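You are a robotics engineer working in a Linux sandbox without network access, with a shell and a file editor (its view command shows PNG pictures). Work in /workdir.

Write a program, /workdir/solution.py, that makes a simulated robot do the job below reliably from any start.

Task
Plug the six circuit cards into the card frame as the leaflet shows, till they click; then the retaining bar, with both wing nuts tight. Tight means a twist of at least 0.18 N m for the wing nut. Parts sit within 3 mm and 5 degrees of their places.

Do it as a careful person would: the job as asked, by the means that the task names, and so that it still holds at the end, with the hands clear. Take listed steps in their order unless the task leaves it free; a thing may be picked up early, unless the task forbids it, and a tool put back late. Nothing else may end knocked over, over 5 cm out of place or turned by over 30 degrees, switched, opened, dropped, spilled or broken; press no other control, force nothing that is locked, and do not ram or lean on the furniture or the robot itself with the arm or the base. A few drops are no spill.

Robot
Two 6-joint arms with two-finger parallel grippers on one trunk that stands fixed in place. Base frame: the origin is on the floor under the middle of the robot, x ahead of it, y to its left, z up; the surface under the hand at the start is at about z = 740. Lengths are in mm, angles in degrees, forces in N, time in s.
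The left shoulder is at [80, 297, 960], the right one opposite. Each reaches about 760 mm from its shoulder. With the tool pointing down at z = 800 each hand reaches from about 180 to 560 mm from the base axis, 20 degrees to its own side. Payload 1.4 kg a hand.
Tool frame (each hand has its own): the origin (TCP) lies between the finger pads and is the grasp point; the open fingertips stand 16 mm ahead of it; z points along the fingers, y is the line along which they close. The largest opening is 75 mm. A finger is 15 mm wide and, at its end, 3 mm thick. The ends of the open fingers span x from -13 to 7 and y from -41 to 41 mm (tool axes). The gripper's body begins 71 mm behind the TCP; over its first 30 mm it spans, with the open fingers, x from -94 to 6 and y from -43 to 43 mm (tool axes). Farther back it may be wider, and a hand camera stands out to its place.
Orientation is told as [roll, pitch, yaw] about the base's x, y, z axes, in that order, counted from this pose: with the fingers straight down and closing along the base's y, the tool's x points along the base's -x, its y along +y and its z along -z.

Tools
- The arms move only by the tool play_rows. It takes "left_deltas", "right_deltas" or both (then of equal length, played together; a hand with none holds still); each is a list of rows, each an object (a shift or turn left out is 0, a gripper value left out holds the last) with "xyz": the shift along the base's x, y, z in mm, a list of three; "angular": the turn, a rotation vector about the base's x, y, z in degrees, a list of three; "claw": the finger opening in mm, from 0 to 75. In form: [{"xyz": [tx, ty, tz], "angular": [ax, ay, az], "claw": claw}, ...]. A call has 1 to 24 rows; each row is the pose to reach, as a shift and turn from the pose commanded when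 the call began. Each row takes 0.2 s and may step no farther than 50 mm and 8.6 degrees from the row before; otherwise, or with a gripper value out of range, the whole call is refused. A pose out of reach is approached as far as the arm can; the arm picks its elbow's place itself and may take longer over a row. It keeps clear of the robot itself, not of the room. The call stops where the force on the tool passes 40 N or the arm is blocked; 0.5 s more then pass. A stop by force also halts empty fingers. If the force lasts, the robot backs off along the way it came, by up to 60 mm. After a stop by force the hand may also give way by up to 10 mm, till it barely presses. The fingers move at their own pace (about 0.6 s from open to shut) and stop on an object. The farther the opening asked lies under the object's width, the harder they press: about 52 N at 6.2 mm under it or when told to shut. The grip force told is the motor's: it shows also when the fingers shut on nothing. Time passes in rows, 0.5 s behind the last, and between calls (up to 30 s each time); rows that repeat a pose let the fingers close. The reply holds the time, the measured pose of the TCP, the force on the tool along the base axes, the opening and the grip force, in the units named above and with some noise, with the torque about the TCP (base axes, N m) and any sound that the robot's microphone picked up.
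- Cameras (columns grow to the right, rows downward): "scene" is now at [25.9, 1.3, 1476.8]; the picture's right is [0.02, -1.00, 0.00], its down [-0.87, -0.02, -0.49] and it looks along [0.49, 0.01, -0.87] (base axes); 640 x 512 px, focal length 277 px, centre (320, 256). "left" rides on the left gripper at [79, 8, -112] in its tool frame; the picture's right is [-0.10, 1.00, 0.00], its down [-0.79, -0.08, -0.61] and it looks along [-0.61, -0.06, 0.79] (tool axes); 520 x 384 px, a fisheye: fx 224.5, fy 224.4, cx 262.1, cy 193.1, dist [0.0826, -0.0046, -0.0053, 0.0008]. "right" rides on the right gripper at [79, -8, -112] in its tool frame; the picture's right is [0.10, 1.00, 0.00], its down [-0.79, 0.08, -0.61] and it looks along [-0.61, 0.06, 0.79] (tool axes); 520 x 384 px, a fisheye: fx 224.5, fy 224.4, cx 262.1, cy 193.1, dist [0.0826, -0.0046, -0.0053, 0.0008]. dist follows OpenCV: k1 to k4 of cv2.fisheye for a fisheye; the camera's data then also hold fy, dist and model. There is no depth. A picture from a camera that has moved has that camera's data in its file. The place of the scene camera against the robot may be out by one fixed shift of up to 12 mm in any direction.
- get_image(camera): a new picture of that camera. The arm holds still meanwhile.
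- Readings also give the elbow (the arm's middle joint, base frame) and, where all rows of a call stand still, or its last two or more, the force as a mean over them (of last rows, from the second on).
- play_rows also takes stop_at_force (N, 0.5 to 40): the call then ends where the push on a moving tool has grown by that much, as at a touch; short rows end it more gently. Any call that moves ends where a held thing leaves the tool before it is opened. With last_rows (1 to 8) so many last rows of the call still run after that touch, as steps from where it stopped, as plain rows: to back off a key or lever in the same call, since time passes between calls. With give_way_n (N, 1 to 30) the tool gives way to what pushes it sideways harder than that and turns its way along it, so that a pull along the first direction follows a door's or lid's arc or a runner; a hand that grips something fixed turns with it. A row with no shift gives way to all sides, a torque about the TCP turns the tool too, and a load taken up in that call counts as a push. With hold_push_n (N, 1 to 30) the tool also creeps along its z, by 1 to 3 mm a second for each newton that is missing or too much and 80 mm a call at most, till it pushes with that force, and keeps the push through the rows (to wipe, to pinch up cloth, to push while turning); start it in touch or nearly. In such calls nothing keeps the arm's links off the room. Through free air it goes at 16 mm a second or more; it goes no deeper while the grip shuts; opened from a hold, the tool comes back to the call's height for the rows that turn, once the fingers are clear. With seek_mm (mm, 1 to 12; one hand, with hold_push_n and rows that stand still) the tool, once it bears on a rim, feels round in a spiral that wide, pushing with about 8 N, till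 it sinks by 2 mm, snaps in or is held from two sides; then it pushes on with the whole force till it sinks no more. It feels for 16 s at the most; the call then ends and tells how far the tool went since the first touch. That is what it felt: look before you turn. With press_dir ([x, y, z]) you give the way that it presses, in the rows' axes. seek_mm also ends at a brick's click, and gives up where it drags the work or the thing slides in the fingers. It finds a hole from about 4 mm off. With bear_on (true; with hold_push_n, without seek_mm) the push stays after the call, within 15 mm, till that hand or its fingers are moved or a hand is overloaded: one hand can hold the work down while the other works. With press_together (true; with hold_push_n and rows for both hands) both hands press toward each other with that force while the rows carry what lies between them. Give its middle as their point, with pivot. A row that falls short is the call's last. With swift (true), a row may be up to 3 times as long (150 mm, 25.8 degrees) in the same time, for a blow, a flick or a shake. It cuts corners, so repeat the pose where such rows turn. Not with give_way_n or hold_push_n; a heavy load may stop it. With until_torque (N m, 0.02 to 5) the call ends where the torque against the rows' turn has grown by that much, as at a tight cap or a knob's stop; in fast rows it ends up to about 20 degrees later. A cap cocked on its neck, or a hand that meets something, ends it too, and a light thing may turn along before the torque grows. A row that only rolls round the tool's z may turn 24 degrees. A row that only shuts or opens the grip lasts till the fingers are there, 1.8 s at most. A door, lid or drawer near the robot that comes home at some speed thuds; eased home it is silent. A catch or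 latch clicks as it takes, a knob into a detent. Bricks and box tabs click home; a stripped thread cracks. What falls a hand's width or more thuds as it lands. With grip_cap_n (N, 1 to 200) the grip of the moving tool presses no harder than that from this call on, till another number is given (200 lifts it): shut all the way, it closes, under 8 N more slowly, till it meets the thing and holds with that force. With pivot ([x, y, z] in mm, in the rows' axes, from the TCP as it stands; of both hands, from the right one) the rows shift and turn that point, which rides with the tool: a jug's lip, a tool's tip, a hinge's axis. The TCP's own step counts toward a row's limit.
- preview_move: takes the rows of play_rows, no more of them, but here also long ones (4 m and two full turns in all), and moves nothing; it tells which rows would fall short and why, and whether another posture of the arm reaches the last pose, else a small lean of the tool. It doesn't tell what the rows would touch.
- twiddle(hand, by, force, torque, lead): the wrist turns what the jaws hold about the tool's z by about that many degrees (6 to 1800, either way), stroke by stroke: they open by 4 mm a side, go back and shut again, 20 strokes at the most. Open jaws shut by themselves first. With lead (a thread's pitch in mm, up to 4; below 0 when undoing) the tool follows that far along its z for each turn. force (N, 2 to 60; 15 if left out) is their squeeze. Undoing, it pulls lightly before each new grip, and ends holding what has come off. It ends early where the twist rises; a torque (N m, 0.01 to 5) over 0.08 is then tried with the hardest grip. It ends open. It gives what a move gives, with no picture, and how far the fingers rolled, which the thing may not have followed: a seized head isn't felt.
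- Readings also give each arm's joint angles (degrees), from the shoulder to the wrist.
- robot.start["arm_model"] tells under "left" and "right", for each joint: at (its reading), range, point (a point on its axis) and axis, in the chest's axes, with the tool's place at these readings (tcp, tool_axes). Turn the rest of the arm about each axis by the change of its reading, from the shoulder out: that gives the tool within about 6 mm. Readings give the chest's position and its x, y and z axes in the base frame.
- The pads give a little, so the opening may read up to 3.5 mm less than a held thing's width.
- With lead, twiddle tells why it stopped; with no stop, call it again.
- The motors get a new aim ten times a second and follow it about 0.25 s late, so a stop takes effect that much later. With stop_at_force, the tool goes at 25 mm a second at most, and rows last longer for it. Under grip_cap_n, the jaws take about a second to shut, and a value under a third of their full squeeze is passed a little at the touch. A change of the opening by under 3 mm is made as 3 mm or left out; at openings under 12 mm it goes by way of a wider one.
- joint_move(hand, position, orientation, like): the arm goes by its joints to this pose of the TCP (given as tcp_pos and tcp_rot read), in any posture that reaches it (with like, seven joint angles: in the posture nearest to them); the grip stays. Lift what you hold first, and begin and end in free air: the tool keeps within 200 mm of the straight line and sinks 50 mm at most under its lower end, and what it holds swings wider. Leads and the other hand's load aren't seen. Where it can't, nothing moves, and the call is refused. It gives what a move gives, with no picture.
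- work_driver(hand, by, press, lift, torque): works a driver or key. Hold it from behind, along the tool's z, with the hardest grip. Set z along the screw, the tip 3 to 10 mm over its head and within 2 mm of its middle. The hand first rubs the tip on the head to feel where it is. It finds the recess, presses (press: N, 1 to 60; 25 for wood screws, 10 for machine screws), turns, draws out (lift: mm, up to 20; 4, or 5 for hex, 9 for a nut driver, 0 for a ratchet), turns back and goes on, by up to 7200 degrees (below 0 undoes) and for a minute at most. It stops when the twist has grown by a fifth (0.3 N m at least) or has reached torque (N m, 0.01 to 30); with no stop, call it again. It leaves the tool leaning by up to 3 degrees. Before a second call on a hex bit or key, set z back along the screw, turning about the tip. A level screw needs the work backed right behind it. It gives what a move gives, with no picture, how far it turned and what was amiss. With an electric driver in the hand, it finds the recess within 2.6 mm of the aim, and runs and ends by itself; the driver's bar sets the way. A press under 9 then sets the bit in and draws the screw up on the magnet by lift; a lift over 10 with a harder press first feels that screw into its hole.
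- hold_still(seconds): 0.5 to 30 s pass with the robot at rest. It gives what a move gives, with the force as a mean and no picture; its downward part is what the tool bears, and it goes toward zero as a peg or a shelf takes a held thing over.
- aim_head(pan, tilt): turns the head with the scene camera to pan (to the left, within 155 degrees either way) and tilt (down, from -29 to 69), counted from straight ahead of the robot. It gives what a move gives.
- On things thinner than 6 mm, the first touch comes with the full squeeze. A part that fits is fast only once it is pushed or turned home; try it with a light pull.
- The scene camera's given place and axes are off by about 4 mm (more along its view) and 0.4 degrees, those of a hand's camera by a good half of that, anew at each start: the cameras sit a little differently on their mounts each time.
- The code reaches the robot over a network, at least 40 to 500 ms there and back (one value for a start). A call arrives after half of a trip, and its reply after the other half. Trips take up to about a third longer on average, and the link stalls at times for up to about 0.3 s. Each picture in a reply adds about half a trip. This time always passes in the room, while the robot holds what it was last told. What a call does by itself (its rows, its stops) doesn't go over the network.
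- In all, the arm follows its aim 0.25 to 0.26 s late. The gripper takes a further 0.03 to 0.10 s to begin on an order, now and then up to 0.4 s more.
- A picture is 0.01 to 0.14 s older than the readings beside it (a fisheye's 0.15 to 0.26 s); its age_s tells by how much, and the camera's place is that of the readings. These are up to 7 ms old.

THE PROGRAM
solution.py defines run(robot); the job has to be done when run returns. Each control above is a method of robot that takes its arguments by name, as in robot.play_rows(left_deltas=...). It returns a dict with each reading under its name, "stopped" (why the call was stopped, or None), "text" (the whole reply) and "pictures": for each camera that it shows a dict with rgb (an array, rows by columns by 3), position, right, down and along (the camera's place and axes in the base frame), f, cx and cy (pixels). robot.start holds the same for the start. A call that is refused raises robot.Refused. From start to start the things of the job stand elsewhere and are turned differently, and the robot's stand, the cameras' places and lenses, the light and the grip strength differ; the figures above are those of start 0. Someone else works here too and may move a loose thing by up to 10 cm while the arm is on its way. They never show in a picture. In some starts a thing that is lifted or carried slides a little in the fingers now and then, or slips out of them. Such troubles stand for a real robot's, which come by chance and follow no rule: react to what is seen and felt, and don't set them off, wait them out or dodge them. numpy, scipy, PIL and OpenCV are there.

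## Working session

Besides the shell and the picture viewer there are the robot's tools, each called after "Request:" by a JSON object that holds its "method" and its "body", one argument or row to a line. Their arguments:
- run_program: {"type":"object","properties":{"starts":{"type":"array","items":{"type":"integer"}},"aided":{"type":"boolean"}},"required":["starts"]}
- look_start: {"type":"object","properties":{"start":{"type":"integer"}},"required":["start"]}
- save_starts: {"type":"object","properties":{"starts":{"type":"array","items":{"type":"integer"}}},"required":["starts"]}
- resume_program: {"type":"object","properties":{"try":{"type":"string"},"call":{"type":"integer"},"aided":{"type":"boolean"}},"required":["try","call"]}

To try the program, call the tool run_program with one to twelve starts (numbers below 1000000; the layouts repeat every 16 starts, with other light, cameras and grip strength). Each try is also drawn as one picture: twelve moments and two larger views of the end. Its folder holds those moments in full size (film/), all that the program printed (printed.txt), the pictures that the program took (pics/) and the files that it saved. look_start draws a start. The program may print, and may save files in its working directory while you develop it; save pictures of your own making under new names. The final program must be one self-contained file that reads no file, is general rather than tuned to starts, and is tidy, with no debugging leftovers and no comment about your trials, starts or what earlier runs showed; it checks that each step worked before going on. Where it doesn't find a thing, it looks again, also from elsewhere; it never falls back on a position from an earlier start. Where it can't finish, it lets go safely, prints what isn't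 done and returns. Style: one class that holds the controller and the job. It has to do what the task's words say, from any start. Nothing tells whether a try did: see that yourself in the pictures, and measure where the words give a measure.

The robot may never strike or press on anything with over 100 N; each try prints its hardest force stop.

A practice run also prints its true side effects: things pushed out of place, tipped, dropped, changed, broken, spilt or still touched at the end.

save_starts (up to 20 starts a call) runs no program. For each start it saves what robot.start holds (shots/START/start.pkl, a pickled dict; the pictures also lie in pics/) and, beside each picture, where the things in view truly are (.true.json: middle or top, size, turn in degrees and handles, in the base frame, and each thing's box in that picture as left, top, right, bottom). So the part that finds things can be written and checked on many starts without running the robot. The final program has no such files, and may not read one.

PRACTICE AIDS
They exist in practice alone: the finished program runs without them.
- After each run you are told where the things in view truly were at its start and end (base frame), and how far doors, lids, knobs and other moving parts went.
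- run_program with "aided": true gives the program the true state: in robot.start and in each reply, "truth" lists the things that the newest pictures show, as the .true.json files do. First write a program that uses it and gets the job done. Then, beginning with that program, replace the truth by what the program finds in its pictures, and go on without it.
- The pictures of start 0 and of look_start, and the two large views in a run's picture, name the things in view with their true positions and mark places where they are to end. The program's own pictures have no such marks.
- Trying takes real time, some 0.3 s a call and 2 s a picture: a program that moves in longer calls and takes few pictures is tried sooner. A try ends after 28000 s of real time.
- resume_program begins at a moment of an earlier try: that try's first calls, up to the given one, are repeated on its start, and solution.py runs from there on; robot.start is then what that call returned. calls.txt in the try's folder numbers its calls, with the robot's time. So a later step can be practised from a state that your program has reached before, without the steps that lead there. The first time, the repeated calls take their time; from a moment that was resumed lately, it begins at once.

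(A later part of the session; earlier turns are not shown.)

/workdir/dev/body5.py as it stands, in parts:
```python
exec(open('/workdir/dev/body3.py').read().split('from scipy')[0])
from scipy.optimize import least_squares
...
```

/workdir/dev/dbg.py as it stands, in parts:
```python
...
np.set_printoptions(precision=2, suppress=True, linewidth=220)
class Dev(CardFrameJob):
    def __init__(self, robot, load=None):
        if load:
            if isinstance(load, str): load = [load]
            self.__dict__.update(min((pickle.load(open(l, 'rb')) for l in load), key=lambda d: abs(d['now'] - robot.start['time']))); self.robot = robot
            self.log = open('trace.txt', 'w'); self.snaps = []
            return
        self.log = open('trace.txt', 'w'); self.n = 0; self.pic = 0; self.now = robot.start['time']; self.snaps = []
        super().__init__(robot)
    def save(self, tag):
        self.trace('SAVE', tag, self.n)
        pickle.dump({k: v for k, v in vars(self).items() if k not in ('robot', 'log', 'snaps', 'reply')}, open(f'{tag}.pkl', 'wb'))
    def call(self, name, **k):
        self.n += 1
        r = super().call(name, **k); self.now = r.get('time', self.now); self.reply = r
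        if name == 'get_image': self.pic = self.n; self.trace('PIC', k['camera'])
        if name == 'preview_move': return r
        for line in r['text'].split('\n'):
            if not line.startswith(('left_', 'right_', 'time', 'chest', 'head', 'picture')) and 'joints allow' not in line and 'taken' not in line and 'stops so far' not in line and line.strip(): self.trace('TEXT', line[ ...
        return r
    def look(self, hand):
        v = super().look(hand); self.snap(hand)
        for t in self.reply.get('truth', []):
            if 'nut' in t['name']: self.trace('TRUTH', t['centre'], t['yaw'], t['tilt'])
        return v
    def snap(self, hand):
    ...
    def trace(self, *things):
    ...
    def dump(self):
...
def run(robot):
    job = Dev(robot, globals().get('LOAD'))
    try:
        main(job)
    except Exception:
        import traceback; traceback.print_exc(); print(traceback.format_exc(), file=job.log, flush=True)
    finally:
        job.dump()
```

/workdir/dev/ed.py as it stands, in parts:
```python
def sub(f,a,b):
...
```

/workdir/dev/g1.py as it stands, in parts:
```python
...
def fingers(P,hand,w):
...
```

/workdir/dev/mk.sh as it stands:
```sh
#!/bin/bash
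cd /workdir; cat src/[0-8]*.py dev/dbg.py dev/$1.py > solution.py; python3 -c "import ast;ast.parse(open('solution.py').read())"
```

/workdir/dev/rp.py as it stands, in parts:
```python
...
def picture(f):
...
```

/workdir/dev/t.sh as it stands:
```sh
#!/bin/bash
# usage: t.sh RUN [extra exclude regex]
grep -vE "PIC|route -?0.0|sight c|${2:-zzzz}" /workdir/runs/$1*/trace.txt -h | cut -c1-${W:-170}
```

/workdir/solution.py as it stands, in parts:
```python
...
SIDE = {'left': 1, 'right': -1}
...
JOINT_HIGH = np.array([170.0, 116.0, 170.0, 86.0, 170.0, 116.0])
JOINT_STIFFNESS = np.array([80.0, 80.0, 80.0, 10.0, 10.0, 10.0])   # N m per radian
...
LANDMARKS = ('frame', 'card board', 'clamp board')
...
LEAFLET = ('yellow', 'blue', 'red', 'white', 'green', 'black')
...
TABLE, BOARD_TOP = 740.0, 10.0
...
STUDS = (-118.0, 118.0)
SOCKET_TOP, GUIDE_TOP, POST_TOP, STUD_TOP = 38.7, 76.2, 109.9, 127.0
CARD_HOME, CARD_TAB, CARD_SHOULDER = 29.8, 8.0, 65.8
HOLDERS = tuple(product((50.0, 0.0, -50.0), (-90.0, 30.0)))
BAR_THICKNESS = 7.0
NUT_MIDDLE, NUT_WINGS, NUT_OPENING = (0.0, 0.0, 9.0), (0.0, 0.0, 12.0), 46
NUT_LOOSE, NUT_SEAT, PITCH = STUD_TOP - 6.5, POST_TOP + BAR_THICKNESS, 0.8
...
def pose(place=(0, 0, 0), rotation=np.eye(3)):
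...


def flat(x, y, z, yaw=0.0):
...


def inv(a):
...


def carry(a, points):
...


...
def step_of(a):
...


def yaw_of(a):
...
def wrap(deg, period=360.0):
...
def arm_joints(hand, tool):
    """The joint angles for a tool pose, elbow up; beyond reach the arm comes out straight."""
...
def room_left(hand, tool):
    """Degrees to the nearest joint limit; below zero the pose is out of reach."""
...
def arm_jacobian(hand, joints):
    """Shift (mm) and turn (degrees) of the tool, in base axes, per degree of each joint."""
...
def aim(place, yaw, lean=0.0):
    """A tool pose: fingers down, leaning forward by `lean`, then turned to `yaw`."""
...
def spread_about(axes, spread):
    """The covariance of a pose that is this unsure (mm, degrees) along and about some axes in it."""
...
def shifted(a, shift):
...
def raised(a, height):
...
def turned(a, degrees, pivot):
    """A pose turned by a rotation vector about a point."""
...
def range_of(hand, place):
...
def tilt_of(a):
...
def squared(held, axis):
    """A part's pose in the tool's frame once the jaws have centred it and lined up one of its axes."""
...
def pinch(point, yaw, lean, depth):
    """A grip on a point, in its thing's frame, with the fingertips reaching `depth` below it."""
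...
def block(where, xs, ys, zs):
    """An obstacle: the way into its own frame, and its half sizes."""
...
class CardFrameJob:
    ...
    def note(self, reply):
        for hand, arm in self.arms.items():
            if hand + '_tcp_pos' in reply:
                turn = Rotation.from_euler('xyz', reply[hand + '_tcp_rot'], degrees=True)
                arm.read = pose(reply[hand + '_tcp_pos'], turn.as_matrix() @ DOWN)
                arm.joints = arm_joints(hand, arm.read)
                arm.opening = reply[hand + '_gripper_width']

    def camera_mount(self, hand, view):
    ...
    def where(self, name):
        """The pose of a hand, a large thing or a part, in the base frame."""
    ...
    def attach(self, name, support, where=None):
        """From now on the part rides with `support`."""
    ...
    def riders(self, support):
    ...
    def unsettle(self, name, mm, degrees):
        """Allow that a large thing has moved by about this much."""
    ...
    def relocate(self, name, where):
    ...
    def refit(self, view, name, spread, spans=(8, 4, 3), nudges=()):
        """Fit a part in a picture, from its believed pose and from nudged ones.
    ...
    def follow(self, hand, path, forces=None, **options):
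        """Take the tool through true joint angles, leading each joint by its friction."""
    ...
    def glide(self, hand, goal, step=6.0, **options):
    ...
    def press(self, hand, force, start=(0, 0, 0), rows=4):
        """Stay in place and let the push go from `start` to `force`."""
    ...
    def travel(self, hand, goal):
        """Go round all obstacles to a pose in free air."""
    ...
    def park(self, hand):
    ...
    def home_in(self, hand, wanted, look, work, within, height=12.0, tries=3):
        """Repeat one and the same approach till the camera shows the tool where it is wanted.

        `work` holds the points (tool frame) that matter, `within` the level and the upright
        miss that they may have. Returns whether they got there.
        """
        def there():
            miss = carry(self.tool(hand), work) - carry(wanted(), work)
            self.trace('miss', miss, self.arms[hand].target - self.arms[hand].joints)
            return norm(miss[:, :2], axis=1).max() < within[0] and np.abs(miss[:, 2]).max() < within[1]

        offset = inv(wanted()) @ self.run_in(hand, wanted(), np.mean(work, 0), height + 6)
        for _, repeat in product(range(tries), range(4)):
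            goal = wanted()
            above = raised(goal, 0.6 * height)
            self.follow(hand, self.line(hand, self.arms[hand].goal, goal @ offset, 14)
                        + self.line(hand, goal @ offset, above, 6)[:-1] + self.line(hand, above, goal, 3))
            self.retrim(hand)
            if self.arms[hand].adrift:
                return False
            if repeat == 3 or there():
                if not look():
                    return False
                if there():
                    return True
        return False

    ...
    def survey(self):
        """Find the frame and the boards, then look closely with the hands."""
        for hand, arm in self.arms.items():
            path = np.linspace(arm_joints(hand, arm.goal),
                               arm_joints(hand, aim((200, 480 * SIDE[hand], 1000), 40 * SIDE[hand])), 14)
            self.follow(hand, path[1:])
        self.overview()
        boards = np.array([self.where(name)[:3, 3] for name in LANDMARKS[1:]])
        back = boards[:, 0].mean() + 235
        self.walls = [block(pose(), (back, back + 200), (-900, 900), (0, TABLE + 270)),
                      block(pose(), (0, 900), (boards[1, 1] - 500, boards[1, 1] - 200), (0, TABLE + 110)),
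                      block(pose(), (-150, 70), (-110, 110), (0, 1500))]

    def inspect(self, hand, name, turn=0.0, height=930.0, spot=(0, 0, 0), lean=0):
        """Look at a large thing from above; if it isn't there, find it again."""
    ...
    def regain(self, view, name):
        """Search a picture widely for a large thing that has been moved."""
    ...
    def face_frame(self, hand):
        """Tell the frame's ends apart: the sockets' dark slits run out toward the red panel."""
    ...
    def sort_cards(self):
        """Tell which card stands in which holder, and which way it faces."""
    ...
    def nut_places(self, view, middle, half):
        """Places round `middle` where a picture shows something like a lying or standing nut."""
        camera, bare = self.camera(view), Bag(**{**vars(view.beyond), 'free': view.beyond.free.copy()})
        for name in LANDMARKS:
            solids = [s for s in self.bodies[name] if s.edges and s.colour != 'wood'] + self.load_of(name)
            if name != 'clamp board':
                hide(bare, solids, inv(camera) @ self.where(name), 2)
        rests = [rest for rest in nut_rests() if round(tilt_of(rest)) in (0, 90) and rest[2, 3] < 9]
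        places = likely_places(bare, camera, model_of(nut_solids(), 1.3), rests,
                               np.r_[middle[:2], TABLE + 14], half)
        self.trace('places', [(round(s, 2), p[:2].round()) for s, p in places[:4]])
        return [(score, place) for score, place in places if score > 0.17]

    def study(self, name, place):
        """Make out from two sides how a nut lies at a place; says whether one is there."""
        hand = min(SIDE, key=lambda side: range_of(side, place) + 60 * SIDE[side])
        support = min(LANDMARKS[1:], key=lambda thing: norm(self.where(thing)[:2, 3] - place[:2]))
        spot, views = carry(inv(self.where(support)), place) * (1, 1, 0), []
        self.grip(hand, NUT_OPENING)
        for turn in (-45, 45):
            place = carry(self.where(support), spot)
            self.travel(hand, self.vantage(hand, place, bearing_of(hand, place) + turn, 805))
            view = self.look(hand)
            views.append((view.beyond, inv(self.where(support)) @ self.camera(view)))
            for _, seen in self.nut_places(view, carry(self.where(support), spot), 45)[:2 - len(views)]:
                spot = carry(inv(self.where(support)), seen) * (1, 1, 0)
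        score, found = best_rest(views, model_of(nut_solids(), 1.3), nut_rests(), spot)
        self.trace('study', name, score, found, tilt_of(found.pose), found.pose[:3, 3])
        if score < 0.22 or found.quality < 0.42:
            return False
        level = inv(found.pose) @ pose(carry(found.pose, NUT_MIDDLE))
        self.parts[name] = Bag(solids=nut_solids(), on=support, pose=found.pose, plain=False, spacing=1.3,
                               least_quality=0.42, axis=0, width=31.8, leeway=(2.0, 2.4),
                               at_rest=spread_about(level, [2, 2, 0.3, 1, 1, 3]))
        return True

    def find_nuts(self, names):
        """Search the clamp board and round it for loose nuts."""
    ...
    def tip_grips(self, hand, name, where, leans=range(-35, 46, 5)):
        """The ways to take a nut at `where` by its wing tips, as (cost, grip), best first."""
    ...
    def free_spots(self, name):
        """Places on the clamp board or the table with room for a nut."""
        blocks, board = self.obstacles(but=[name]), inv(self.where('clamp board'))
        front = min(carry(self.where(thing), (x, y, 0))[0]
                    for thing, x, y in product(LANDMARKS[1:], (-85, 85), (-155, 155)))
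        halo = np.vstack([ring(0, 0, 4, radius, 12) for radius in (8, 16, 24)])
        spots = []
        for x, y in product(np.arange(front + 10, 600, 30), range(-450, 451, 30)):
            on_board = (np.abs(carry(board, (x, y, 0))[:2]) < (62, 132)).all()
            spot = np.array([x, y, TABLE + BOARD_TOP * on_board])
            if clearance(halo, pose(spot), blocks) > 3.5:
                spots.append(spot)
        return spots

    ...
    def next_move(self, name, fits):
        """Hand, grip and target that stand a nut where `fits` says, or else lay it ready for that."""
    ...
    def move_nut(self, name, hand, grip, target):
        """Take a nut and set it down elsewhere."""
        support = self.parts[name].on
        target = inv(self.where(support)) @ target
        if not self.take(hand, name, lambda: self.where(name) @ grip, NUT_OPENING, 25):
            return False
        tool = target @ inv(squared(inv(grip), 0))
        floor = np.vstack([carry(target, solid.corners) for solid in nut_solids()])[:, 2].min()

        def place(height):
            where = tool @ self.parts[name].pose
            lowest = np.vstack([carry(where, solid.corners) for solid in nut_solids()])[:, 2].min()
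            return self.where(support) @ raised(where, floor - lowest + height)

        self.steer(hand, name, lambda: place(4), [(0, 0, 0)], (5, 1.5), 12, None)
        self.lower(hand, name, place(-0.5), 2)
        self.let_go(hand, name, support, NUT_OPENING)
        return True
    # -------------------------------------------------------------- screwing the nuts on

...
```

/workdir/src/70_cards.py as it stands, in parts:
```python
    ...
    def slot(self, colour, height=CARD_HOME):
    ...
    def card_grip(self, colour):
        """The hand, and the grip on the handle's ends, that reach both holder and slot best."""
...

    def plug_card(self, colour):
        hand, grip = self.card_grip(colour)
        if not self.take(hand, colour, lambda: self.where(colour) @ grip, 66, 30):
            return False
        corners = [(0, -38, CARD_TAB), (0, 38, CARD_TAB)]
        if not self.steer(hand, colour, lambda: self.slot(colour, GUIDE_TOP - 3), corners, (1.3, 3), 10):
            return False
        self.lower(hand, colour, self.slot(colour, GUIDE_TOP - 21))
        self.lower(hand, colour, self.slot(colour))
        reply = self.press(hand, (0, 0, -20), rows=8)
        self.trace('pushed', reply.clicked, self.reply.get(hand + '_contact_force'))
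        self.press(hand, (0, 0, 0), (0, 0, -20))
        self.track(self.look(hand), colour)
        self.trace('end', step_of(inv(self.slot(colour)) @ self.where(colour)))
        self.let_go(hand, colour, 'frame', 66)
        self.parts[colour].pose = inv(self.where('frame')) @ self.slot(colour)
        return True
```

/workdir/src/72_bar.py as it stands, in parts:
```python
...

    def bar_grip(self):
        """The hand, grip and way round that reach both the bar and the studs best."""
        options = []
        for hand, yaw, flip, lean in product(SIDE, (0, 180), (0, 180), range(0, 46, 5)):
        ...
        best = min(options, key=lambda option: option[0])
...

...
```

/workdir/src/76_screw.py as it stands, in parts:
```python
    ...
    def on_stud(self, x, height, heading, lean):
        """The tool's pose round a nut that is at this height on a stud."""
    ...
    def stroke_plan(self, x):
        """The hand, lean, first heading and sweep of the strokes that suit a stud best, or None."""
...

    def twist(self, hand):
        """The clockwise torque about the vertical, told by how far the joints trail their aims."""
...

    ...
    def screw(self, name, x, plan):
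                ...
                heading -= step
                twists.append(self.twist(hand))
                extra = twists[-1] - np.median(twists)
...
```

```bash
cd /workdir; cat dev/ed.py; python3 - <<'EOF'
import sys; sys.path.insert(0,'dev')
from ed import sub
sub('05',"STUD_TOP - 6.5,","STUD_TOP - 5.3,")
sub('05',"NUT_LOOSE, NUT_SEAT, PITCH","NUTS = ('first wing nut', 'second wing nut')\nNUT_LOOSE, NUT_SEAT, PITCH")
sub('04',"JOINT_LOW =","""HAND_CORNERS = np.array([(x, s * y, z) for s in (-1, 1) for x, y, z in (
    (0, 37.5, 0), (0, 54, -52), (88, 2, -125), (-38, 45, -38), (-89, 53, -58))])
JOINT_LOW =""")
sub('15','''    """Degrees to the nearest joint limit; below zero the pose is out of reach."""
    joints = arm_joints(hand, tool)
    return min((joints - JOINT_LOW).min(), (JOINT_HIGH - joints).min())
''','''    """Degrees to the nearest joint limit, or their worth to the trunk; below zero is out of reach."""
    joints = arm_joints(hand, tool)
    x, y, z = carry(tool, HAND_CORNERS).T
    trunk = np.minimum(np.max([x - 175, z - 880, np.abs(y) - 443], 0), np.hypot(x - 54, np.abs(y) - 300) - 84)
    return min((joints - JOINT_LOW).min(), (JOINT_HIGH - joints).min(), trunk.min() / 2)
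''')
sub('60','''        missing = set(names)
''','''        scores = dict.fromkeys(names, 0.0)
''')
sub('60','''            for name in sorted(missing):
                model = self.model(name)''','''            for name in [name for name in names if scores[name] < 0.42]:
                model = self.model(name)''')
sub('60','''                if score > 0.4:
                    self.relocate(name, where)
                    missing.remove(name)
            if not missing:
                return
        raise RuntimeError('not found: ' + ', '.join(sorted(missing)))
''','''                if score > scores[name]:
                    self.relocate(name, where)
                    scores[name] = score
            if min(scores.values()) > 0.42:
                return
        if min(scores.values()) < 0.25:
            raise RuntimeError(f'the {min(scores, key=scores.get)} is not to be seen')
''')
sub('60','''        for back, lean in sorted(product(range(0, 300, 20), range(least_lean, 31, 10)),
                                 key=lambda choice: choice[0] + 3 * choice[1]):
            place = np.r_[spot[:2], height] + back * inward + (30 - 2.0 * lean) * heading
''','''        for back, ahead, lean in sorted(product(range(0, 300, 20), range(0, 130, 20), range(least_lean, 31, 10)),
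                                        key=lambda choice: np.dot(choice, (1, 1.1, 3))):
            place = np.array([spot[0] + ahead, spot[1], height]) + back * inward + (30 - 2.0 * lean) * heading
''')
sub('60','''            path = np.linspace(arm_joints(hand, arm.goal),
                               arm_joints(hand, aim((200, 480 * SIDE[hand], 1000), 40 * SIDE[hand])), 14)
            self.follow(hand, path[1:])
''','''            self.follow(hand, np.linspace(arm_joints(hand, arm.goal), arm_joints(hand, parking(hand)), 14)[1:])
''')
sub('60','''                      block(pose(), (-150, 70), (-110, 110), (0, 1500))]
''','''                      block(pose(), (-150, 70), (-110, 110), (0, 1500)),
                      block(pose(), (-150, 155), (-425, 425), (0, 855))]
        self.walls += [block(pose(), (-10, 110), (245 * s, 355 * s), (0, 1000)) for s in (-1, 1)]
''')
sub('60','''            for arm in SIDE:
                self.park(arm)
''','''            self.park()
''')
sub('60','''    def face_frame(self, hand):''','''    def face_frame(self):''')
sub('60',"view = self.inspect(hand, 'frame', turn)","view = self.inspect('left', 'frame', turn)")
sub('15','''def bearing_of(''','''def parking(hand):
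    """A pose out of the other arm's way and out of the head camera's view of the bench."""
    return aim((200, 480 * SIDE[hand], 1000), 40 * SIDE[hand])


def bearing_of(''')
sub('55','''    def park(self, hand):
        self.travel(hand, aim((200, 480 * SIDE[hand], 1000), 40 * SIDE[hand]))
''','''    def park(self):
        if self.busy:
            self.travel(self.busy, parking(self.busy))
        self.busy = None
''')
sub('55','''            raise RuntimeError('a place that the job needs is out of reach')
''','''            raise RuntimeError('a place that the job needs is out of reach')
        if self.busy != hand:
            self.park()
        self.busy = hand
''')
sub('50',"        self.walls = []\n","        self.walls, self.busy = [], None\n")
sub('55','''                arm.command, arm.goal, arm.adrift = arm.read, self.tool(hand), True
                break
''','''                arm.command, arm.goal, arm.adrift = arm.read, self.tool(hand), True
                break
        for name, part in self.riders(hand).items():
            if arm.opening < part.width - 4.5:
                raise LookupError(f'the {name} has slipped')
''')
EOF
cat > src/65_hold.py <<'EOF'
    # -------------------------------------------------------------- taking hold

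    def locate(self, view, name):
        """Follow a resting part in a picture."""
        part = self.parts[name]
        found = self.refit(view, name, part.at_rest)
        if found.quality < part.least_quality:
            raise LookupError(f'the {name} is not where it was')
        part.pose = found.pose

    def track(self, view, name, sure=True):
        """Follow a held part, which may slide or swing in the fingers."""
        part = self.parts[name]
        pads = inv(part.pose) @ pose((0, 0, 10))
        swings = [turned(np.eye(4), swing * pads[:3, 1], pads[:3, 3]) for swing in (-6, -3, 3, 6)]
        tight = [0.5, 0.3, 0.3, 0.3, 0.4, 0.3] if sure else [1.5, 1, 1, 0.7, 1.5, 0.7]
        found = self.refit(view, name, spread_about(pads, tight), (3, 3), [] if sure else swings[1:3])
        if found.quality < part.least_quality + 0.17:
            moved = self.refit(view, name, spread_about(pads, [3, 1, 3, 1, 5, 1]), (5, 3), swings)
            found = moved if moved.quality > found.quality + 0.06 else found
        if found.quality > part.least_quality - 0.08:
            part.pose = found.pose

    def take(self, hand, name, grip, opening, rise):
        """Grip a resting part, with the tool at `grip` in its frame, and lift it."""
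        part, arm = self.parts[name], self.arms[hand]

        def wanted():
            return self.where(name) @ grip

        def look():
            self.locate(self.look(hand), name)

        self.grip(hand, opening)
        self.travel(hand, raised(wanted(), 25))
        look()
        self.home_in(hand, wanted, look, [(0, 0, 10)], part.leeway)
        self.trace('at', step_of(inv(wanted()) @ self.tool(hand)))
        width = self.grip(hand, 0)
        self.trace('width', width)
        if abs(width - part.width) > 4:
            self.grip(hand, opening)
            self.glide(hand, raised(arm.goal, 25))
            raise LookupError(f'the {name} is not between the fingers')
        support = part.on
        self.attach(name, hand)
        part.pose = before = squared(part.pose, part.axis)
        self.glide(hand, raised(arm.goal, rise), 6)
        if support in LANDMARKS:
            self.unsettle(support, 1.5, 0.5)
        self.track(self.look(hand), name, sure=False)
        self.trace('in hand', step_of(self.parts[name].pose @ inv(before)))

    def steer(self, name, place, points, within, height, mark='frame'):
        """Bring a held part to `place()`, judged by some of its points; says whether it got there."""
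        part = self.parts[name]
        hand = part.on

        def wanted():
            return place() @ inv(part.pose)

        def look():
            view = self.look(hand)
            self.track(view, name)
            if mark and mark not in view.sighted and not self.regain(view, mark):
                self.inspect(hand, mark, height=980)
                self.travel(hand, raised(wanted(), height + 5))

        self.travel(hand, raised(wanted(), height + 5))
        look()
        return self.home_in(hand, wanted, look, carry(part.pose, points), within, height)

    def lower(self, name, place, step=3.0):
        """Move a held part straight to a place; returns how far above it the part stays."""
        hand = self.parts[name].on
        self.glide(hand, place @ inv(self.parts[name].pose), step)
        self.trace('lowered', step_of(inv(place) @ self.where(name)), self.reply.get(hand + '_contact_force'))
        return self.where(name)[2, 3] - place[2, 3]

    def thread(self, name, place, holes):
        """Bring a held part's holes down over the studs' tips; says whether they went."""
        hand = self.parts[name].on

        def through():
            return carry(self.where(name), holes)[:, 2].max() < TABLE + STUD_TOP - 3.3

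        for attempt in range(8):
            aside = self.random.normal(0, 0.25 * max(attempt - 1, 0), 3) * (1, 1, 0)
            self.steer(name, lambda: shifted(place(STUD_TOP + 2.5), aside), holes, (1.0, 2), 10)
            self.lower(name, shifted(place(STUD_TOP - 8.5), aside), 2)
            if through():
                self.track(self.look(hand), name)
                self.trace('holes', carry(inv(place(STUD_TOP)) @ self.where(name), holes))
                if through():
                    return True
            self.glide(hand, raised(self.arms[hand].goal, 20))
        return False

    def let_go(self, name, support, opening, where=None, rise=25.0):
        hand = self.parts[name].on
        self.attach(name, support, where)
        self.grip(hand, opening)
        self.glide(hand, raised(self.arms[hand].goal, rise), 8)

EOF
python3 - <<'EOF'
import sys; sys.path.insert(0,'/workdir/dev')
from ed import sub
sub('55','''                if not look():
                    return False
                if there():''','''                look()
                if there():''')
s=open('/workdir/src/70_cards.py').read()
s=s[:s.index('    def plug_card')]+'''    def plug_card(self, colour):
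        """One go at a card; says whether it is home."""
        card = self.parts[colour]
        if card.on not in SIDE:
            hand, grip = self.card_grip(colour)
            self.take(hand, colour, grip, CARD_OPENING, 30)
        hand, corners = card.on, [(0, -38, CARD_TAB), (0, 38, CARD_TAB)]
        self.steer(colour, lambda: self.slot(colour, GUIDE_TOP - 3), corners, (1.3, 3), 10)
        if self.lower(colour, self.slot(colour, GUIDE_TOP - 21)) < 7 and self.lower(colour, self.slot(colour)) < 10:
            for force in (20, 27):
                clicked = self.press(hand, (0, 0, -force), rows=8).clicked
                self.trace('pushed', clicked, self.reply.get(hand + '_contact_force'))
                self.press(hand, (0, 0, 0), (0, 0, -force))
                self.track(self.look(hand), colour)
                miss = (inv(self.slot(colour)) @ self.where(colour))[:3, 3]
                self.trace('end', step_of(inv(self.slot(colour)) @ self.where(colour)))
                if miss[2] < (3.0 if clicked else 0.8):
                    self.let_go(colour, 'frame', CARD_OPENING, self.slot(colour))
                    return True
        self.lower(colour, self.slot(colour, GUIDE_TOP + 8))
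        return False

'''
open('/workdir/src/70_cards.py','w').write(s)
sub('05',"HOLDERS =","CARD_OPENING, BAR_OPENING = 66, 36\nHOLDERS =")
s=open('/workdir/src/72_bar.py').read()
s=s[:s.index('    def bar_grip')]+'''    def bar_place(self, height, like):
        """The bar's pose on the studs, the same way round as a given pose."""
        frame = self.where('frame')
        return frame @ flat(0, 0, height, 180 * round(yaw_of(inv(frame) @ like) / 180))

    def bar_grip(self):
        """The hand, grip and way round that reach both the bar and the studs best."""
        options = []
        for hand, yaw, flip, lean in product(SIDE, (0, 180), (0, 180), range(0, 46, 5)):
            grip = pinch((36 if yaw else -36, 0, BAR_THICKNESS / 2), yaw, lean, 7)
            take, put = self.where('bar') @ grip, self.where('frame') @ flat(0, 0, POST_TOP, flip) @ grip
            room = min(room_left(hand, p) for p in (take, raised(take, 35), put, raised(put, 38)))
            options.append((lean / 10 + max(12 - room, 0) / 2, hand, yaw, lean, room, flip, grip))
        best = min(options, key=lambda option: option[0])
        self.trace('grip', *best[:6])
        return best[1], best[-1], best[-2]

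    def lay_bar(self, name):
        """One go at the bar; says whether it lies on both posts."""
        bar = self.parts[name]
        if bar.on not in SIDE:
            hand, grip, bar.flip = self.bar_grip()
            self.locate(self.inspect(hand, bar.on, spot=bar.pose[:3, 3]), name)
            self.take(hand, name, grip, BAR_OPENING, 30)
        hand, holes = bar.on, [(x, 0, 0) for x in STUDS]

        def place(height):
            return self.where('frame') @ flat(0, 0, height, bar.flip)

        if self.thread(name, place, holes):
            for depth in (1, 7):
                self.lower(name, place(POST_TOP - depth), 2)
                self.track(self.look(hand), name)
                miss = carry(inv(place(POST_TOP)) @ self.where(name), holes) - holes
                self.trace('end', miss)
                if np.abs(miss).max() < 3.5:
                    self.let_go(name, 'frame', BAR_OPENING, place(POST_TOP))
                    return True
            self.lower(name, place(STUD_TOP + 10))
        return False

'''
s=s.replace(s[s.index('    def bar_place'):s.index('    def bar_grip')],'')
open('/workdir/src/72_bar.py','w').write(s)

sub('74','''    def study(self, name, place):''','''    def study(self, name, place, hand=None):''')
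sub('74',"        hand = min(SIDE, key=lambda side: range_of(side, place)","        hand = hand or min(SIDE, key=lambda side: range_of(side, place)")
sub('74','''        return [(score, place) for score, place in places if score > 0.17]''','''        return [(score, place) for score, place in places
                if score > 0.17 and self.front < place[0] < self.back and place[1] > self.side]''')
sub('74','''        front = min(carry(self.where(thing), (x, y, 0))[0]
                    for thing, x, y in product(LANDMARKS[1:], (-85, 85), (-155, 155)))
''','')
sub('74',"np.arange(front + 10, 600, 30)","np.arange(self.front + 55, 600, 30)")
sub('60','''        back = boards[:, 0].mean() + 235
        self.walls = [block(pose(), (back, back + 200), (-900, 900), (0, TABLE + 270)),
                      block(pose(), (0, 900), (boards[1, 1] - 500, boards[1, 1] - 200), (0, TABLE + 110)),''','''        self.front, self.back, self.side = boards[:, 0].min() - 140, boards[:, 0].mean() + 235, boards[1, 1] - 200
        self.walls = [block(pose(), (self.back, 1200), (-900, 900), (0, TABLE + 270)),
                      block(pose(), (0, 900), (-1000, self.side), (0, TABLE + 110)),''')
sub('74','''        if not self.take(hand, name, lambda: self.where(name) @ grip, NUT_OPENING, 25):
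            return False
''','''        self.take(hand, name, grip, NUT_OPENING, 25)
''')
sub('74','''        self.steer(hand, name, lambda: place(4), [(0, 0, 0)], (5, 1.5), 12, None)
        self.lower(hand, name, place(-0.5), 2)
        self.let_go(hand, name, support, NUT_OPENING)
        return True
''','''        self.steer(name, lambda: place(4), [(0, 0, 0)], (5, 1.5), 12, None)
        self.lower(name, place(-0.5), 2)
        self.let_go(name, support, NUT_OPENING)
''')
s=open('/workdir/src/76_screw.py').read()
s=s[:s.index('    def twist')]+'''    def twist(self, hand, reply):
        """The clockwise torque about the vertical, by the reading and by how far the joints trail."""
        arm = self.arms[hand]
        jacobian = arm_jacobian(hand, arm.joints)
        jacobian[:3] = np.degrees(jacobian[:3]) / 1000
        lag = np.degrees(jacobian.T / JOINT_STIFFNESS[:, None])
        likely = np.diag(np.square([1.5, 1.5, 2.0, 0.04, 0.04, 0.6]))
        noise = np.diag(np.square([0.15, 0.4, 0.5, 0.5, 0.25, 0.2]))
        wrench = likely @ lag.T @ np.linalg.solve(lag @ likely @ lag.T + noise, arm.target - arm.joints)
        self.trace('twist', -wrench[5], arm.torque[2], arm.opening)
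        return (arm.torque[2] - wrench[5]) / 2

    def watch_nut(self, hand, name, x):
        """Look at a nut on a stud and correct its height and turn."""
        nut = self.parts[name]
        found = self.refit(self.look(hand), name, [0.5, 0.5, 1.0, 0.5, 0.5, 4], (4, 3))
        if found.quality < nut.least_quality + 0.1:
            turns = [flat(0, 0, 0, turn) for turn in range(15, 180, 15)]
            found = self.refit(self.look(hand), name, [0.5, 0.5, 1.5, 0.5, 0.5, 90], (4, 3), turns)
        self.trace('nut', found.pose[:3, 3], nut.pose[2, 3], yaw_of(self.where('frame') @ found.pose))
        if found.quality < nut.least_quality:
            raise LookupError(f'the {name} is not on its stud')
        height = np.clip(0.7 * nut.pose[2, 3] + 0.3 * found.pose[2, 3], NUT_SEAT, NUT_LOOSE)
        turn = wrap(yaw_of(inv(nut.pose) @ found.pose), 180)
        nut.pose = flat(x, 0, height, yaw_of(nut.pose) + (turn if abs(turn) > 6 else 0))

    def screw(self, name, x, plan):
        """Turn a nut down its stud, stroke by stroke; says whether it ends tight."""
        hand, nut = plan.hand, self.parts[name]
        heading, twists, total = plan.first, [0.05], 0.0

        def tool(heading):
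            return self.on_stud(x, nut.pose[2, 3], heading, plan.lean)

        def swing(start, end, step, height):
            headings = np.linspace(start, end, int(abs(end - start) / step) + 2)[1:]
            self.follow(hand, [arm_joints(hand, raised(tool(h), height)) for h in headings])

        while total < 3600:
            yaw = yaw_of(self.where(name))
            start = plan.first + 10 - (plan.first + 10 - yaw) % 90
            by_tips = abs(wrap(start - yaw, 180)) > 45
            end = plan.first - (plan.sweep if by_tips else 90)
            if start - heading > 30:
                swing(heading, start - 15, 8, 6)
            self.home_in(hand, lambda: tool(start), lambda: by_tips and self.watch_nut(hand, name, x),
                         [(0, 0, 9)], (2.2, 1.8), 5)
            width = self.grip(hand, 0)
            self.trace('GRIP', by_tips, width, start - plan.first, total, step_of(inv(tool(start)) @ self.tool(hand)))
            before, heading, extra = self.tool(hand), start, 0.0
            while heading > end + 1 and extra < TIGHT:
                step = min(heading - end, 180 if nut.pose[2, 3] > NUT_SEAT + 1.5 else 23 if extra < 0.09 else 5)
                swing(heading, heading - step, 7, -1.5)
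                heading -= step
                twists.append(self.twist(hand, None))
                extra = twists[-1] - np.median(twists)
            turn = wrap(yaw_of(self.tool(hand) @ inv(before)) + 90) - 90
            total -= turn
            nut.pose = nut.pose @ flat(0, 0, max(turn * PITCH / 360, NUT_SEAT - nut.pose[2, 3]), turn)
            self.grip(hand, NUT_OPENING)
            if extra >= TIGHT and nut.pose[2, 3] < NUT_SEAT + 1.5:
                self.trace('TIGHT', total, extra)
                self.glide(hand, raised(self.arms[hand].goal, 25), 8)
                return True
        return False

    def fasten(self, name):
        """One go at a wing nut; says whether it is tight."""
        x = STUDS[NUTS.index(name)]
        plan = self.stroke_plan(x)
        self.trace('plan', plan)
        if plan is None:
            raise RuntimeError('a stud is out of reach')
        if name not in self.parts:
            self.find_nuts([nut for nut in NUTS if nut not in self.parts])
        if name not in self.parts:
            return False

        def grips(where):
            return self.tip_grips(plan.hand, name, where, [plan.lean]) if tilt_of(where) < 20 else []

        def place(height):
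            yaw = yaw_of(aim((0, 0, 0), plan.first, plan.lean) @ self.parts[name].pose)
            return flat(*carry(self.where('frame'), (x, 0, height)), yaw)

        if self.parts[name].on in LANDMARKS[1:]:
            if not grips(self.where(name)):
                move = self.next_move(name, grips)
                if move is None:
                    raise RuntimeError(f'the {name} lies out of reach')
                self.move_nut(name, *move)
                if not self.study(name, self.where(name)[:3, 3], plan.hand if tilt_of(move[2]) < 20 else None):
                    raise LookupError(f'the {name} did not stay where it was put')
                return False
            self.take(plan.hand, name, grips(self.where(name))[0][1], NUT_OPENING, 25)
        if self.parts[name].on in SIDE:
            if not self.thread(name, place, [(0, 0, 0)]):
                return False
            self.let_go(name, 'frame', NUT_OPENING, place(NUT_LOOSE), 5)
        return self.screw(name, x, plan)

'''
s=s.replace("def twist(self, hand, reply)","def twist(self, hand)").replace("self.twist(hand, None)","self.twist(hand)")
open('/workdir/src/76_screw.py','w').write(s)
sub('05',"NUTS =","TIGHT = 0.26   # N m over the twist of a nut that runs freely\nNUTS =")
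sub('50',"                arm.opening = reply[hand + '_gripper_width']\n","                arm.opening, arm.torque = reply[hand + '_gripper_width'], reply[hand + '_torque']\n")
EOF
cat > src/80_job.py <<'EOF'
    # -------------------------------------------------------------- the job

    def recover(self, name):
        """Find a part again that is not where it was believed to be."""
        raise RuntimeError('no recovery yet')

    def persist(self, step, name):
        for _ in range(9):
            try:
                if step(name):
                    return
            except LookupError as trouble:
                self.trace('LOST', repr(trouble))
                self.recover(name)
        raise RuntimeError(f'the {name} will not go in its place')

    def work(self):
        steps = ([(self.plug_card, colour) for colour in LEAFLET] + [(self.lay_bar, 'bar')]
                 + [(self.fasten, nut) for nut in NUTS])
        self.survey()
        self.face_frame()
        self.sort_cards()
        while steps:
            self.save('before ' + steps[0][1])
            self.persist(*steps[0])
            steps.pop(0)
        self.park()
EOF
python3 - <<'EOF'
p='/workdir/dev/dbg.py'; s=open(p).read()
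s=s.replace("self.trace('SAVE', tag, self.n)","self.trace('SAVE', tag, self.n, 'wall %.0f cpu %.0f' % (time.time() - T0, time.process_time()))")
s=s.replace("class Dev(","T0 = time.time()\nclass Dev(")
s=s.replace("""            if 'nut' in t['name']: self.trace('TRUTH', t['centre'], t['yaw'], t['tilt'])
""","""            key = t['name'] + (str(t.get('id', '')) if 'nut' in t['name'] else ''); seen = self.__dict__.setdefault('truths', {})
            now = (*t['centre'], t.get('yaw', 0), t.get('tilt', 0))
            if not any(np.abs(np.subtract(now, old)).max() < 2.5 for old in seen.get(key, [])[-2 if 'nut' in key else -1:]):
                if key in seen: self.trace('TRUTH', t['name'], now)
                seen.setdefault(key, []).append(now)
""")
s=s.replace("""        if name == 'preview_move': return r
""","""        if name == 'preview_move': return r
        if r.get('stopped'): self.trace('STOPPED', r['stopped'])
""")
s=s.replace("""    finally:
        job.dump()""","""    finally:
        job.trace('END wall %.0f cpu %.0f' % (time.time() - T0, time.process_time())); job.dump()""")
open(p,'w').write(s)
EOF
cat > dev/xall.py <<'EOF'
def main(j):
    j.work(); print('ALL DONE')
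EOF
dev/mk.sh xall; python3 -m pyflakes solution.py 2>&1 | head
```

```text
def sub(f,a,b):
    f='/workdir/src/'+[x for x in __import__('os').listdir('/workdir/src') if x.startswith(f)][0]
    s=open(f).read(); assert s.count(a)==1,(f,a,s.count(a)); open(f,'w').write(s.replace(a,b))
python3.13: No module named pyflakes
```

Request:
{"method": "run_program", "body": {
  "starts": [48,50],
  "aided": true
}}

```text
start 48: the program ran to its end; ended at 222 s after 96 calls; force stops 0; side effects: cf yellow is still touched; picture: runs/029_start48/film.png
truly, at the start (base frame, mm): card frame middle [412.0, 32.0, 804.0], turned -55.0 degrees; retaining bar middle [398.0, -212.0, 765.0], turned -4.0 degrees; yellow circuit card middle [421.0, 290.0, 789.0], turned -88.0 degrees; blue circuit card middle [303.0, 237.0, 789.0], turned -88.0 degrees; red circuit card middle [422.0, 246.0, 789.0], turned 92.0 degrees; white circuit card middle [300.0, 337.0, 789.0], turned -88.0 degrees; green circuit card middle [420.0, 340.0, 789.0], turned -88.0 degrees; black circuit card middle [301.0, 287.0, 789.0], turned -88.0 degrees; wing nut middle [309.0, -161.0, 756.0], turned 174.0 degrees; wing nut middle [502.0, -302.0, 756.0], turned -125.0 degrees; slotted board middle [391.0, 292.0, 753.0], turned -88.0 degrees; clamp board middle [395.0, -247.0, 751.0], turned -94.0 degrees
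truly, at the end (base frame, mm): card frame middle [412.0, 32.0, 804.0], turned -55.0 degrees; retaining bar middle [398.0, -212.0, 765.0], turned -4.0 degrees; yellow circuit card middle [361.0, 106.0, 865.0], turned -55.0 degrees; blue circuit card middle [303.0, 237.0, 789.0], turned -88.0 degrees; red circuit card middle [422.0, 246.0, 789.0], turned 92.0 degrees; white circuit card middle [300.0, 337.0, 789.0], turned -88.0 degrees; green circuit card middle [420.0, 340.0, 789.0], turned -88.0 degrees; black circuit card middle [301.0, 287.0, 789.0], turned -88.0 degrees; wing nut middle [309.0, -161.0, 756.0], turned 174.0 degrees; wing nut middle [502.0, -302.0, 756.0], turned -125.0 degrees; slotted board middle [391.0, 292.0, 753.0], turned -88.0 degrees; control unit leaflet middle [719.0, 25.0, 873.0], turned -88.0 degrees; putty tin middle [470.0, -475.0, 757.0], turned -100.0 degrees; clamp board middle [395.0, -247.0, 751.0], turned -94.0 degrees; record brush middle [565.0, -475.0, 759.0], turned -8.0 degrees
Traceback (most recent call last):
  File "solution.py", line 1890, in run
    main(job)
    ~~~~^^^^^
  File "solution.py", line 1896, in main
    j.work(); print('ALL DONE')
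    ~~~~~~^^
  File "solution.py", line 1836, in work
    self.persist(*steps[0])
    ~~~~~~~~~~~~^^^^^^^^^^^
  File "solution.py", line 1826, in persist
    raise RuntimeError(f'the {name} will not go in its place')
RuntimeError: the yellow will not go in its place

start 50: the program ran to its end; ended at 235 s after 105 calls; force stops 0; side effects: cf yellow is still touched; picture: runs/029_start50/film.png
truly, at the start (base frame, mm): card frame middle [442.0, 34.0, 804.0], turned -131.0 degrees; retaining bar middle [478.0, -201.0, 765.0], turned -5.0 degrees; yellow circuit card middle [521.0, 275.0, 789.0], turned -91.0 degrees; blue circuit card middle [400.0, 228.0, 789.0], turned -91.0 degrees; red circuit card middle [520.0, 230.0, 789.0], turned 89.0 degrees; white circuit card middle [402.0, 328.0, 789.0], turned -91.0 degrees; green circuit card middle [522.0, 325.0, 789.0], turned -91.0 degrees; black circuit card middle [401.0, 278.0, 789.0], turned -91.0 degrees; wing nut middle [517.0, -159.0, 756.0], turned -137.0 degrees; wing nut middle [334.0, -308.0, 756.0], turned -123.0 degrees; clamp board middle [476.0, -235.0, 751.0], turned -95.0 degrees; slotted board middle [491.0, 278.0, 753.0], turned -91.0 degrees
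truly, at the end (base frame, mm): card frame middle [442.0, 34.0, 804.0], turned -131.0 degrees; retaining bar middle [478.0, -201.0, 765.0], turned -5.0 degrees; yellow circuit card middle [499.0, 100.0, 863.0], turned -131.0 degrees; blue circuit card middle [400.0, 228.0, 789.0], turned -91.0 degrees; red circuit card middle [520.0, 230.0, 789.0], turned 89.0 degrees; white circuit card middle [402.0, 328.0, 789.0], turned -91.0 degrees; green circuit card middle [522.0, 325.0, 789.0], turned -91.0 degrees; black circuit card middle [401.0, 278.0, 789.0], turned -91.0 degrees; wing nut middle [517.0, -159.0, 756.0], turned -137.0 degrees; wing nut middle [334.0, -308.0, 756.0], turned -123.0 degrees; slotted board middle [491.0, 278.0, 753.0], turned -91.0 degrees; control unit leaflet middle [809.0, 65.0, 873.0], turned -78.0 degrees; clamp board middle [476.0, -235.0, 751.0], turned -95.0 degrees; putty tin middle [570.0, -475.0, 757.0], turned -100.0 degrees
Traceback (most recent call last):
  File "solution.py", line 1890, in run
    main(job)
    ~~~~^^^^^
  File "solution.py", line 1896, in main
    j.work(); print('ALL DONE')
    ~~~~~~^^
  File "solution.py", line 1836, in work
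    self.persist(*steps[0])
    ~~~~~~~~~~~~^^^^^^^^^^^
  File "solution.py", line 1826, in persist
    raise RuntimeError(f'the {name} will not go in its place')
RuntimeError: the yellow will not go in its place
```

```bash
cd /workdir; W=150 dev/t.sh 029_start48 | head -62; grep -hE "lowered|END" runs/029_start50/trace.txt | head -8;  grep -hE "END" runs/029_start*/trace.txt; grep -hE "lowered|push|end " runs/015*/trace.txt | head
```

```text
4 9s overview frame 0.79 [410. 21.5] -54.00
4 9s overview card board 0.52 [390. 285.] -87.00
4 9s overview clamp board 0.79 [ 395. -256.5] -93.00
6 15s sight frame q0.78 n1802 [-19.54 15.8 -8.22 1.37 2.74 -3.69] 4.31
6 15s TRUTH wing nut (502.0, -302.0, 756.0, -125.0, 90)
6 15s facing 4.2025113
8 20s sight frame q0.00 n0 [0. 0. 0. 0. 0. 0.] 0.00
11 27s sight frame q0.71 n2010 [-1.45 0.6 -0.59 0.07 0.46 0.1 ] 3.10
11 27s card yellow 3 [0.68 3.19 3.07 2.25 2.94 2.33] 0.34 0.00 451 451 [147.47 89.02 6.57]
11 27s card blue 0 [2.81 0.36 4.02 1.46 2.02 1.48] 0.44 0.15 451 417 [52.36 68.26 96.08]
11 27s card red 1 [1.81 2.84 1.09 1.98 3.92 1.77] 0.00 0.27 451 422 [101.61 32.21 13.5 ]
11 27s card white 4 [1.58 1.18 2.97 0.13 2.28 0.92] 0.37 0.00 451 451 [189.92 154.42 110.13]
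11 27s card green 5 [1.82 1.69 4.18 1.59 0.82 1.74] 0.33 0.00 451 451 [67.51 94.12 33.9 ]
11 27s card black 2 [1.57 1.3 2.69 0.87 2.39 0.21] 0.41 0.00 451 451 [42.29 29.15 18.07]
11 27s SAVE before yellow 11 wall 26 cpu 3
11 27s grip yellow 0.00 left 0 0 17.38
14 31s sight frame q0.72 n195 [ 0.62 -0.51 0.75 -0.04 -0.07 -0.08] 2.04
14 31s refit yellow q0.77 n187 [ 0.35 -0.03 -0. 0.01 -0.46 0.08]
15 35s miss [[0.36 0.28 0.52]] [ 0.04 0.08 0.01 -0.04 -0.01 0.47]
16 35s sight frame q0.72 n94 [ 0.08 -0.1 0.3 -0.04 -0.09 -0.15] 0.12
16 35s refit yellow q0.79 n170 [ 0.13 0.04 0.01 0.02 -0.11 0.04]
16 35s miss [[-0.06 0.23 0.88]] [ 0.04 0.08 0.01 -0.04 -0.01 0.47]
16 35s at [ 0.23 -0.05 -0.87 0.03 0.16 0.46]
17 37s width 51.00
19 39s sight frame q0.72 n216 [ 0.15 -1.09 0.18 0.01 -0.04 -0.19] 0.73
19 39s TRUTH yellow circuit card (419.0, 290.0, 818.0, -88.0, 2)
19 39s refit yellow q0.81 n219 [-0.1 -0.19 -0.81 -0. 0.52 0.23]
19 39s in hand [-0.63 -0.19 0.81 0. 0.52 -0.23]
21 44s sight frame q0.76 n1321 [ 1.63 -0.88 1.26 -0.22 -0.24 -0.16] 1.87
21 44s TRUTH yellow circuit card (358.0, 105.0, 866.0, -55.0, 1)
21 44s refit yellow q0.75 n219 [ 0.07 -0.05 -0.1 -0.05 -0.03 0.06]
22 48s miss [[0.39 1.07 0.42] [0.18 1.38 0.39]] [ 0.19 0.04 0.02 -0.09 0. -0.08]
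23 50s miss [[ 0.54 -0.09 0.77] [ 0.41 0.1 0.73]] [ 0.13 0.22 -0.12 0.15 0.12 -0.05]
24 50s sight frame q0.75 n1372 [-0.22 -0.48 -0.01 -0.13 -0.08 0.08] 0.99
24 50s TRUTH yellow circuit card (362.0, 106.0, 854.0, -55.0, 0)
24 50s refit yellow q0.75 n219 [ 0.04 0.02 0.03 0.02 0.04 -0.08]
24 50s miss [[1. 0.01 0.87] [0.98 0.04 0.97]] [ 0.13 0.22 -0.12 0.15 0.12 -0.05]
25 54s lowered [ 0.5 -0.2 5.65 -0.03 -0.31 -0.08] [0.8, -0.7, 4.6]
26 57s lowered [ 0.69 -0.21 11.59 0.07 -0.53 -0.08] [-1.2, 0.3, 6.0]
28 64s lowered [-1.81 -0.39 -1.18 -0.31 0.2 -0.07] [-0.4, 0.4, -1.2]
30 65s sight frame q0.77 n1341 [-0.22 -0.11 0.67 -0.02 -0.03 -0.07] 1.09
30 65s TRUTH yellow circuit card (360.0, 107.0, 867.0, -55.0, 1)
30 65s refit yellow q0.74 n219 [ 0.09 0.03 -0.08 0.03 -0.12 0.01]
31 69s miss [[ 0.12 0.32 -0.52] [ 0.12 0.33 -0.27]] [-0.06 0.1 -0.25 0.25 -0.17 -0.06]
32 69s sight frame q0.76 n1372 [ 0.23 -0.19 -0.32 -0.02 -0.04 0.07] 0.48
32 69s TRUTH yellow circuit card (361.0, 106.0, 853.0, -55.0, 0)
32 69s refit yellow q0.75 n219 [-0.08 -0.13 0.02 -0.1 0.11 -0.02]
32 69s miss [[ 0.05 0.7 -0.02] [ 0.11 0.61 0.17]] [-0.06 0.1 -0.25 0.25 -0.17 -0.06]
33 72s lowered [ 0.2 0.03 6.02 -0.07 -0.18 -0.08] [-0.9, 0.2, 3.1]
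34 76s lowered [ 0.93 -0.12 12.56 0.02 -0.51 -0.08] [-0.3, -0.1, 6.5]
36 82s lowered [-1.65 -0.66 -0.08 -0.26 0.13 -0.07] [0.6, 0.0, -2.0]
38 84s sight frame q0.76 n1338 [-0.5 0.49 0.53 -0.04 0.04 -0.03] 1.23
38 84s TRUTH yellow circuit card (360.0, 106.0, 867.0, -55.0, 0)
38 84s refit yellow q0.73 n219 [ 0.05 0.09 -0.05 0.06 -0.04 -0.02]
39 87s miss [[ 1.35 -0.67 0.23] [ 1.18 -0.41 0.42]] [ 0.02 -0.07 0.22 0.06 -0.09 -0.22]
40 90s miss [[ 0.19 0.1 -1.08] [ 0.09 0.24 -0.88]] [-0.05 -0.06 -0.14 0.23 -0.16 -0.18]
41 90s sight frame q0.75 n1374 [ 0.19 -0.11 -0.39 -0.07 -0. 0.1 ] 0.68
41 90s TRUTH yellow circuit card (361.0, 106.0, 853.0, -55.0, 0)
41 90s refit yellow q0.75 n219 [-0.08 -0.04 0.03 -0.04 0.08 -0.02]
41 90s miss [[ 0.1 0.49 -0.55] [ 0.07 0.53 -0.34]] [-0.05 -0.06 -0.14 0.23 -0.16 -0.18]
42 93s lowered [ 0.66 -0.29 5.8 -0.05 -0.14 0.03] [0.1, -0.3, 3.3]
43 97s lowered [ 1.01 -0.51 12.44 0.05 -0.47 0.03] [0.0, 0.0, 6.4]
26 59s lowered [-1. 0.36 5.8 0.18 0.17 0.01] [-0.4, -0.8, 3.0]
27 63s lowered [-1.34 0.44 14.42 0.48 0.28 -0. ] [-1.3, -0.8, 5.6]
29 69s lowered [-0.19 -0.13 0.8 0. -0.32 0.19] [-0.7, 0.5, -0.4]
36 81s lowered [-0.79 0.37 5.55 -0.05 0.01 0.05] [-0.2, -0.7, 2.3]
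37 84s lowered [-1.39 0.68 11.65 0.42 0.21 -0.14] [-0.3, -1.3, 7.3]
39 91s lowered [ 0.53 -1.97 -1.79 -0.24 -0.39 0.03] [0.8, 0.9, -1.5]
46 102s lowered [-0.71 0.17 4.6 -0.01 0.25 -0. ] [1.6, -1.9, 3.6]
47 106s lowered [-1.61 0.32 13.01 0.29 0.45 -0.21] [0.4, -0.6, 6.1]
96 222s END wall 225 cpu 7
105 235s END wall 250 cpu 10
28 54s push 4 [ 0.38 -0.63 5.26 -0.2 -0.31 -0.27] [-1.0, -1.0, 7.7]
29 55s push 8 [ 0.66 -1.08 3.47 -0.3 -0.31 -0.27] [-1.5, -1.2, 10.6]
30 56s push 12 [ 0.31 -1.18 1.27 -0.39 -0.2 -0.17] [-0.6, 0.4, 14.0]
31 58s push 16 [ 0.58 -1.57 -2.05 -0.48 -0. -0.17] [-0.1, -0.9, 17.6]
32 59s push 20 [ 0.64 -1.85 -2.35 -0.49 0. -0.17] [-0.3, -0.5, 21.8]
33 60s push 24 [ 0.28 -1.95 -3.05 -0.58 0.1 -0.17] [-1.1, -1.6, 23.7]
34 61s push 28 [-1.51 -2.72 -3.93 -0.67 0.3 -0.16] [-1.2, -1.1, 27.6]
35 62s push 32 [-3.67 -3.5 -7.64 -0.84 0.9 -0.15] [-2.4, -1.2, 29.3]
36 64s push 36 [-3.84 -3.72 -8.15 -0.84 1. -0.15] [-1.3, -1.5, 33.7]
37 65s push 40 [-3.62 -3.74 -8.55 -0.84 1. -0.25] [-1.6, -0.7, 37.2]
```

```bash
cd /workdir; python3 - <<'EOF'
import sys; sys.path.insert(0,'/workdir/dev')
from ed import sub
sub('70',"GUIDE_TOP - 21)) < 7 and self.lower(colour, self.slot(colour)) < 10:","GUIDE_TOP - 21)) < 10 and self.lower(colour, self.slot(colour)) < 22:")
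EOF
dev/mk.sh xall; grep -h " card " runs/029_start50/trace.txt | head -6
```

```text
4 8s overview card board 0.55 [483.5 283.5] -90.00
6 15s sight card board q0.74 n305 [-0.11 10.41 -0.95 -0.13 0.13 -2.03] 1.67
8 20s sight card board q0.66 n625 [-1.69 -5.24 -1.45 -0.33 0.3 0.03] 1.48
11 27s sight card board q0.78 n718 [ 1.14 1.1 0.52 0.42 0.03 -0.18] 1.08
11 27s card yellow 3 [0.66 3.15 3.09 2.22 2.87 2.28] 0.35 0.00 451 451 [134.53 82.83 5.8 ]
11 27s card blue 0 [2.82 0.34 4. 1.47 2.05 1.46] 0.42 0.08 451 451 [47.55 61.51 88.5 ]
```

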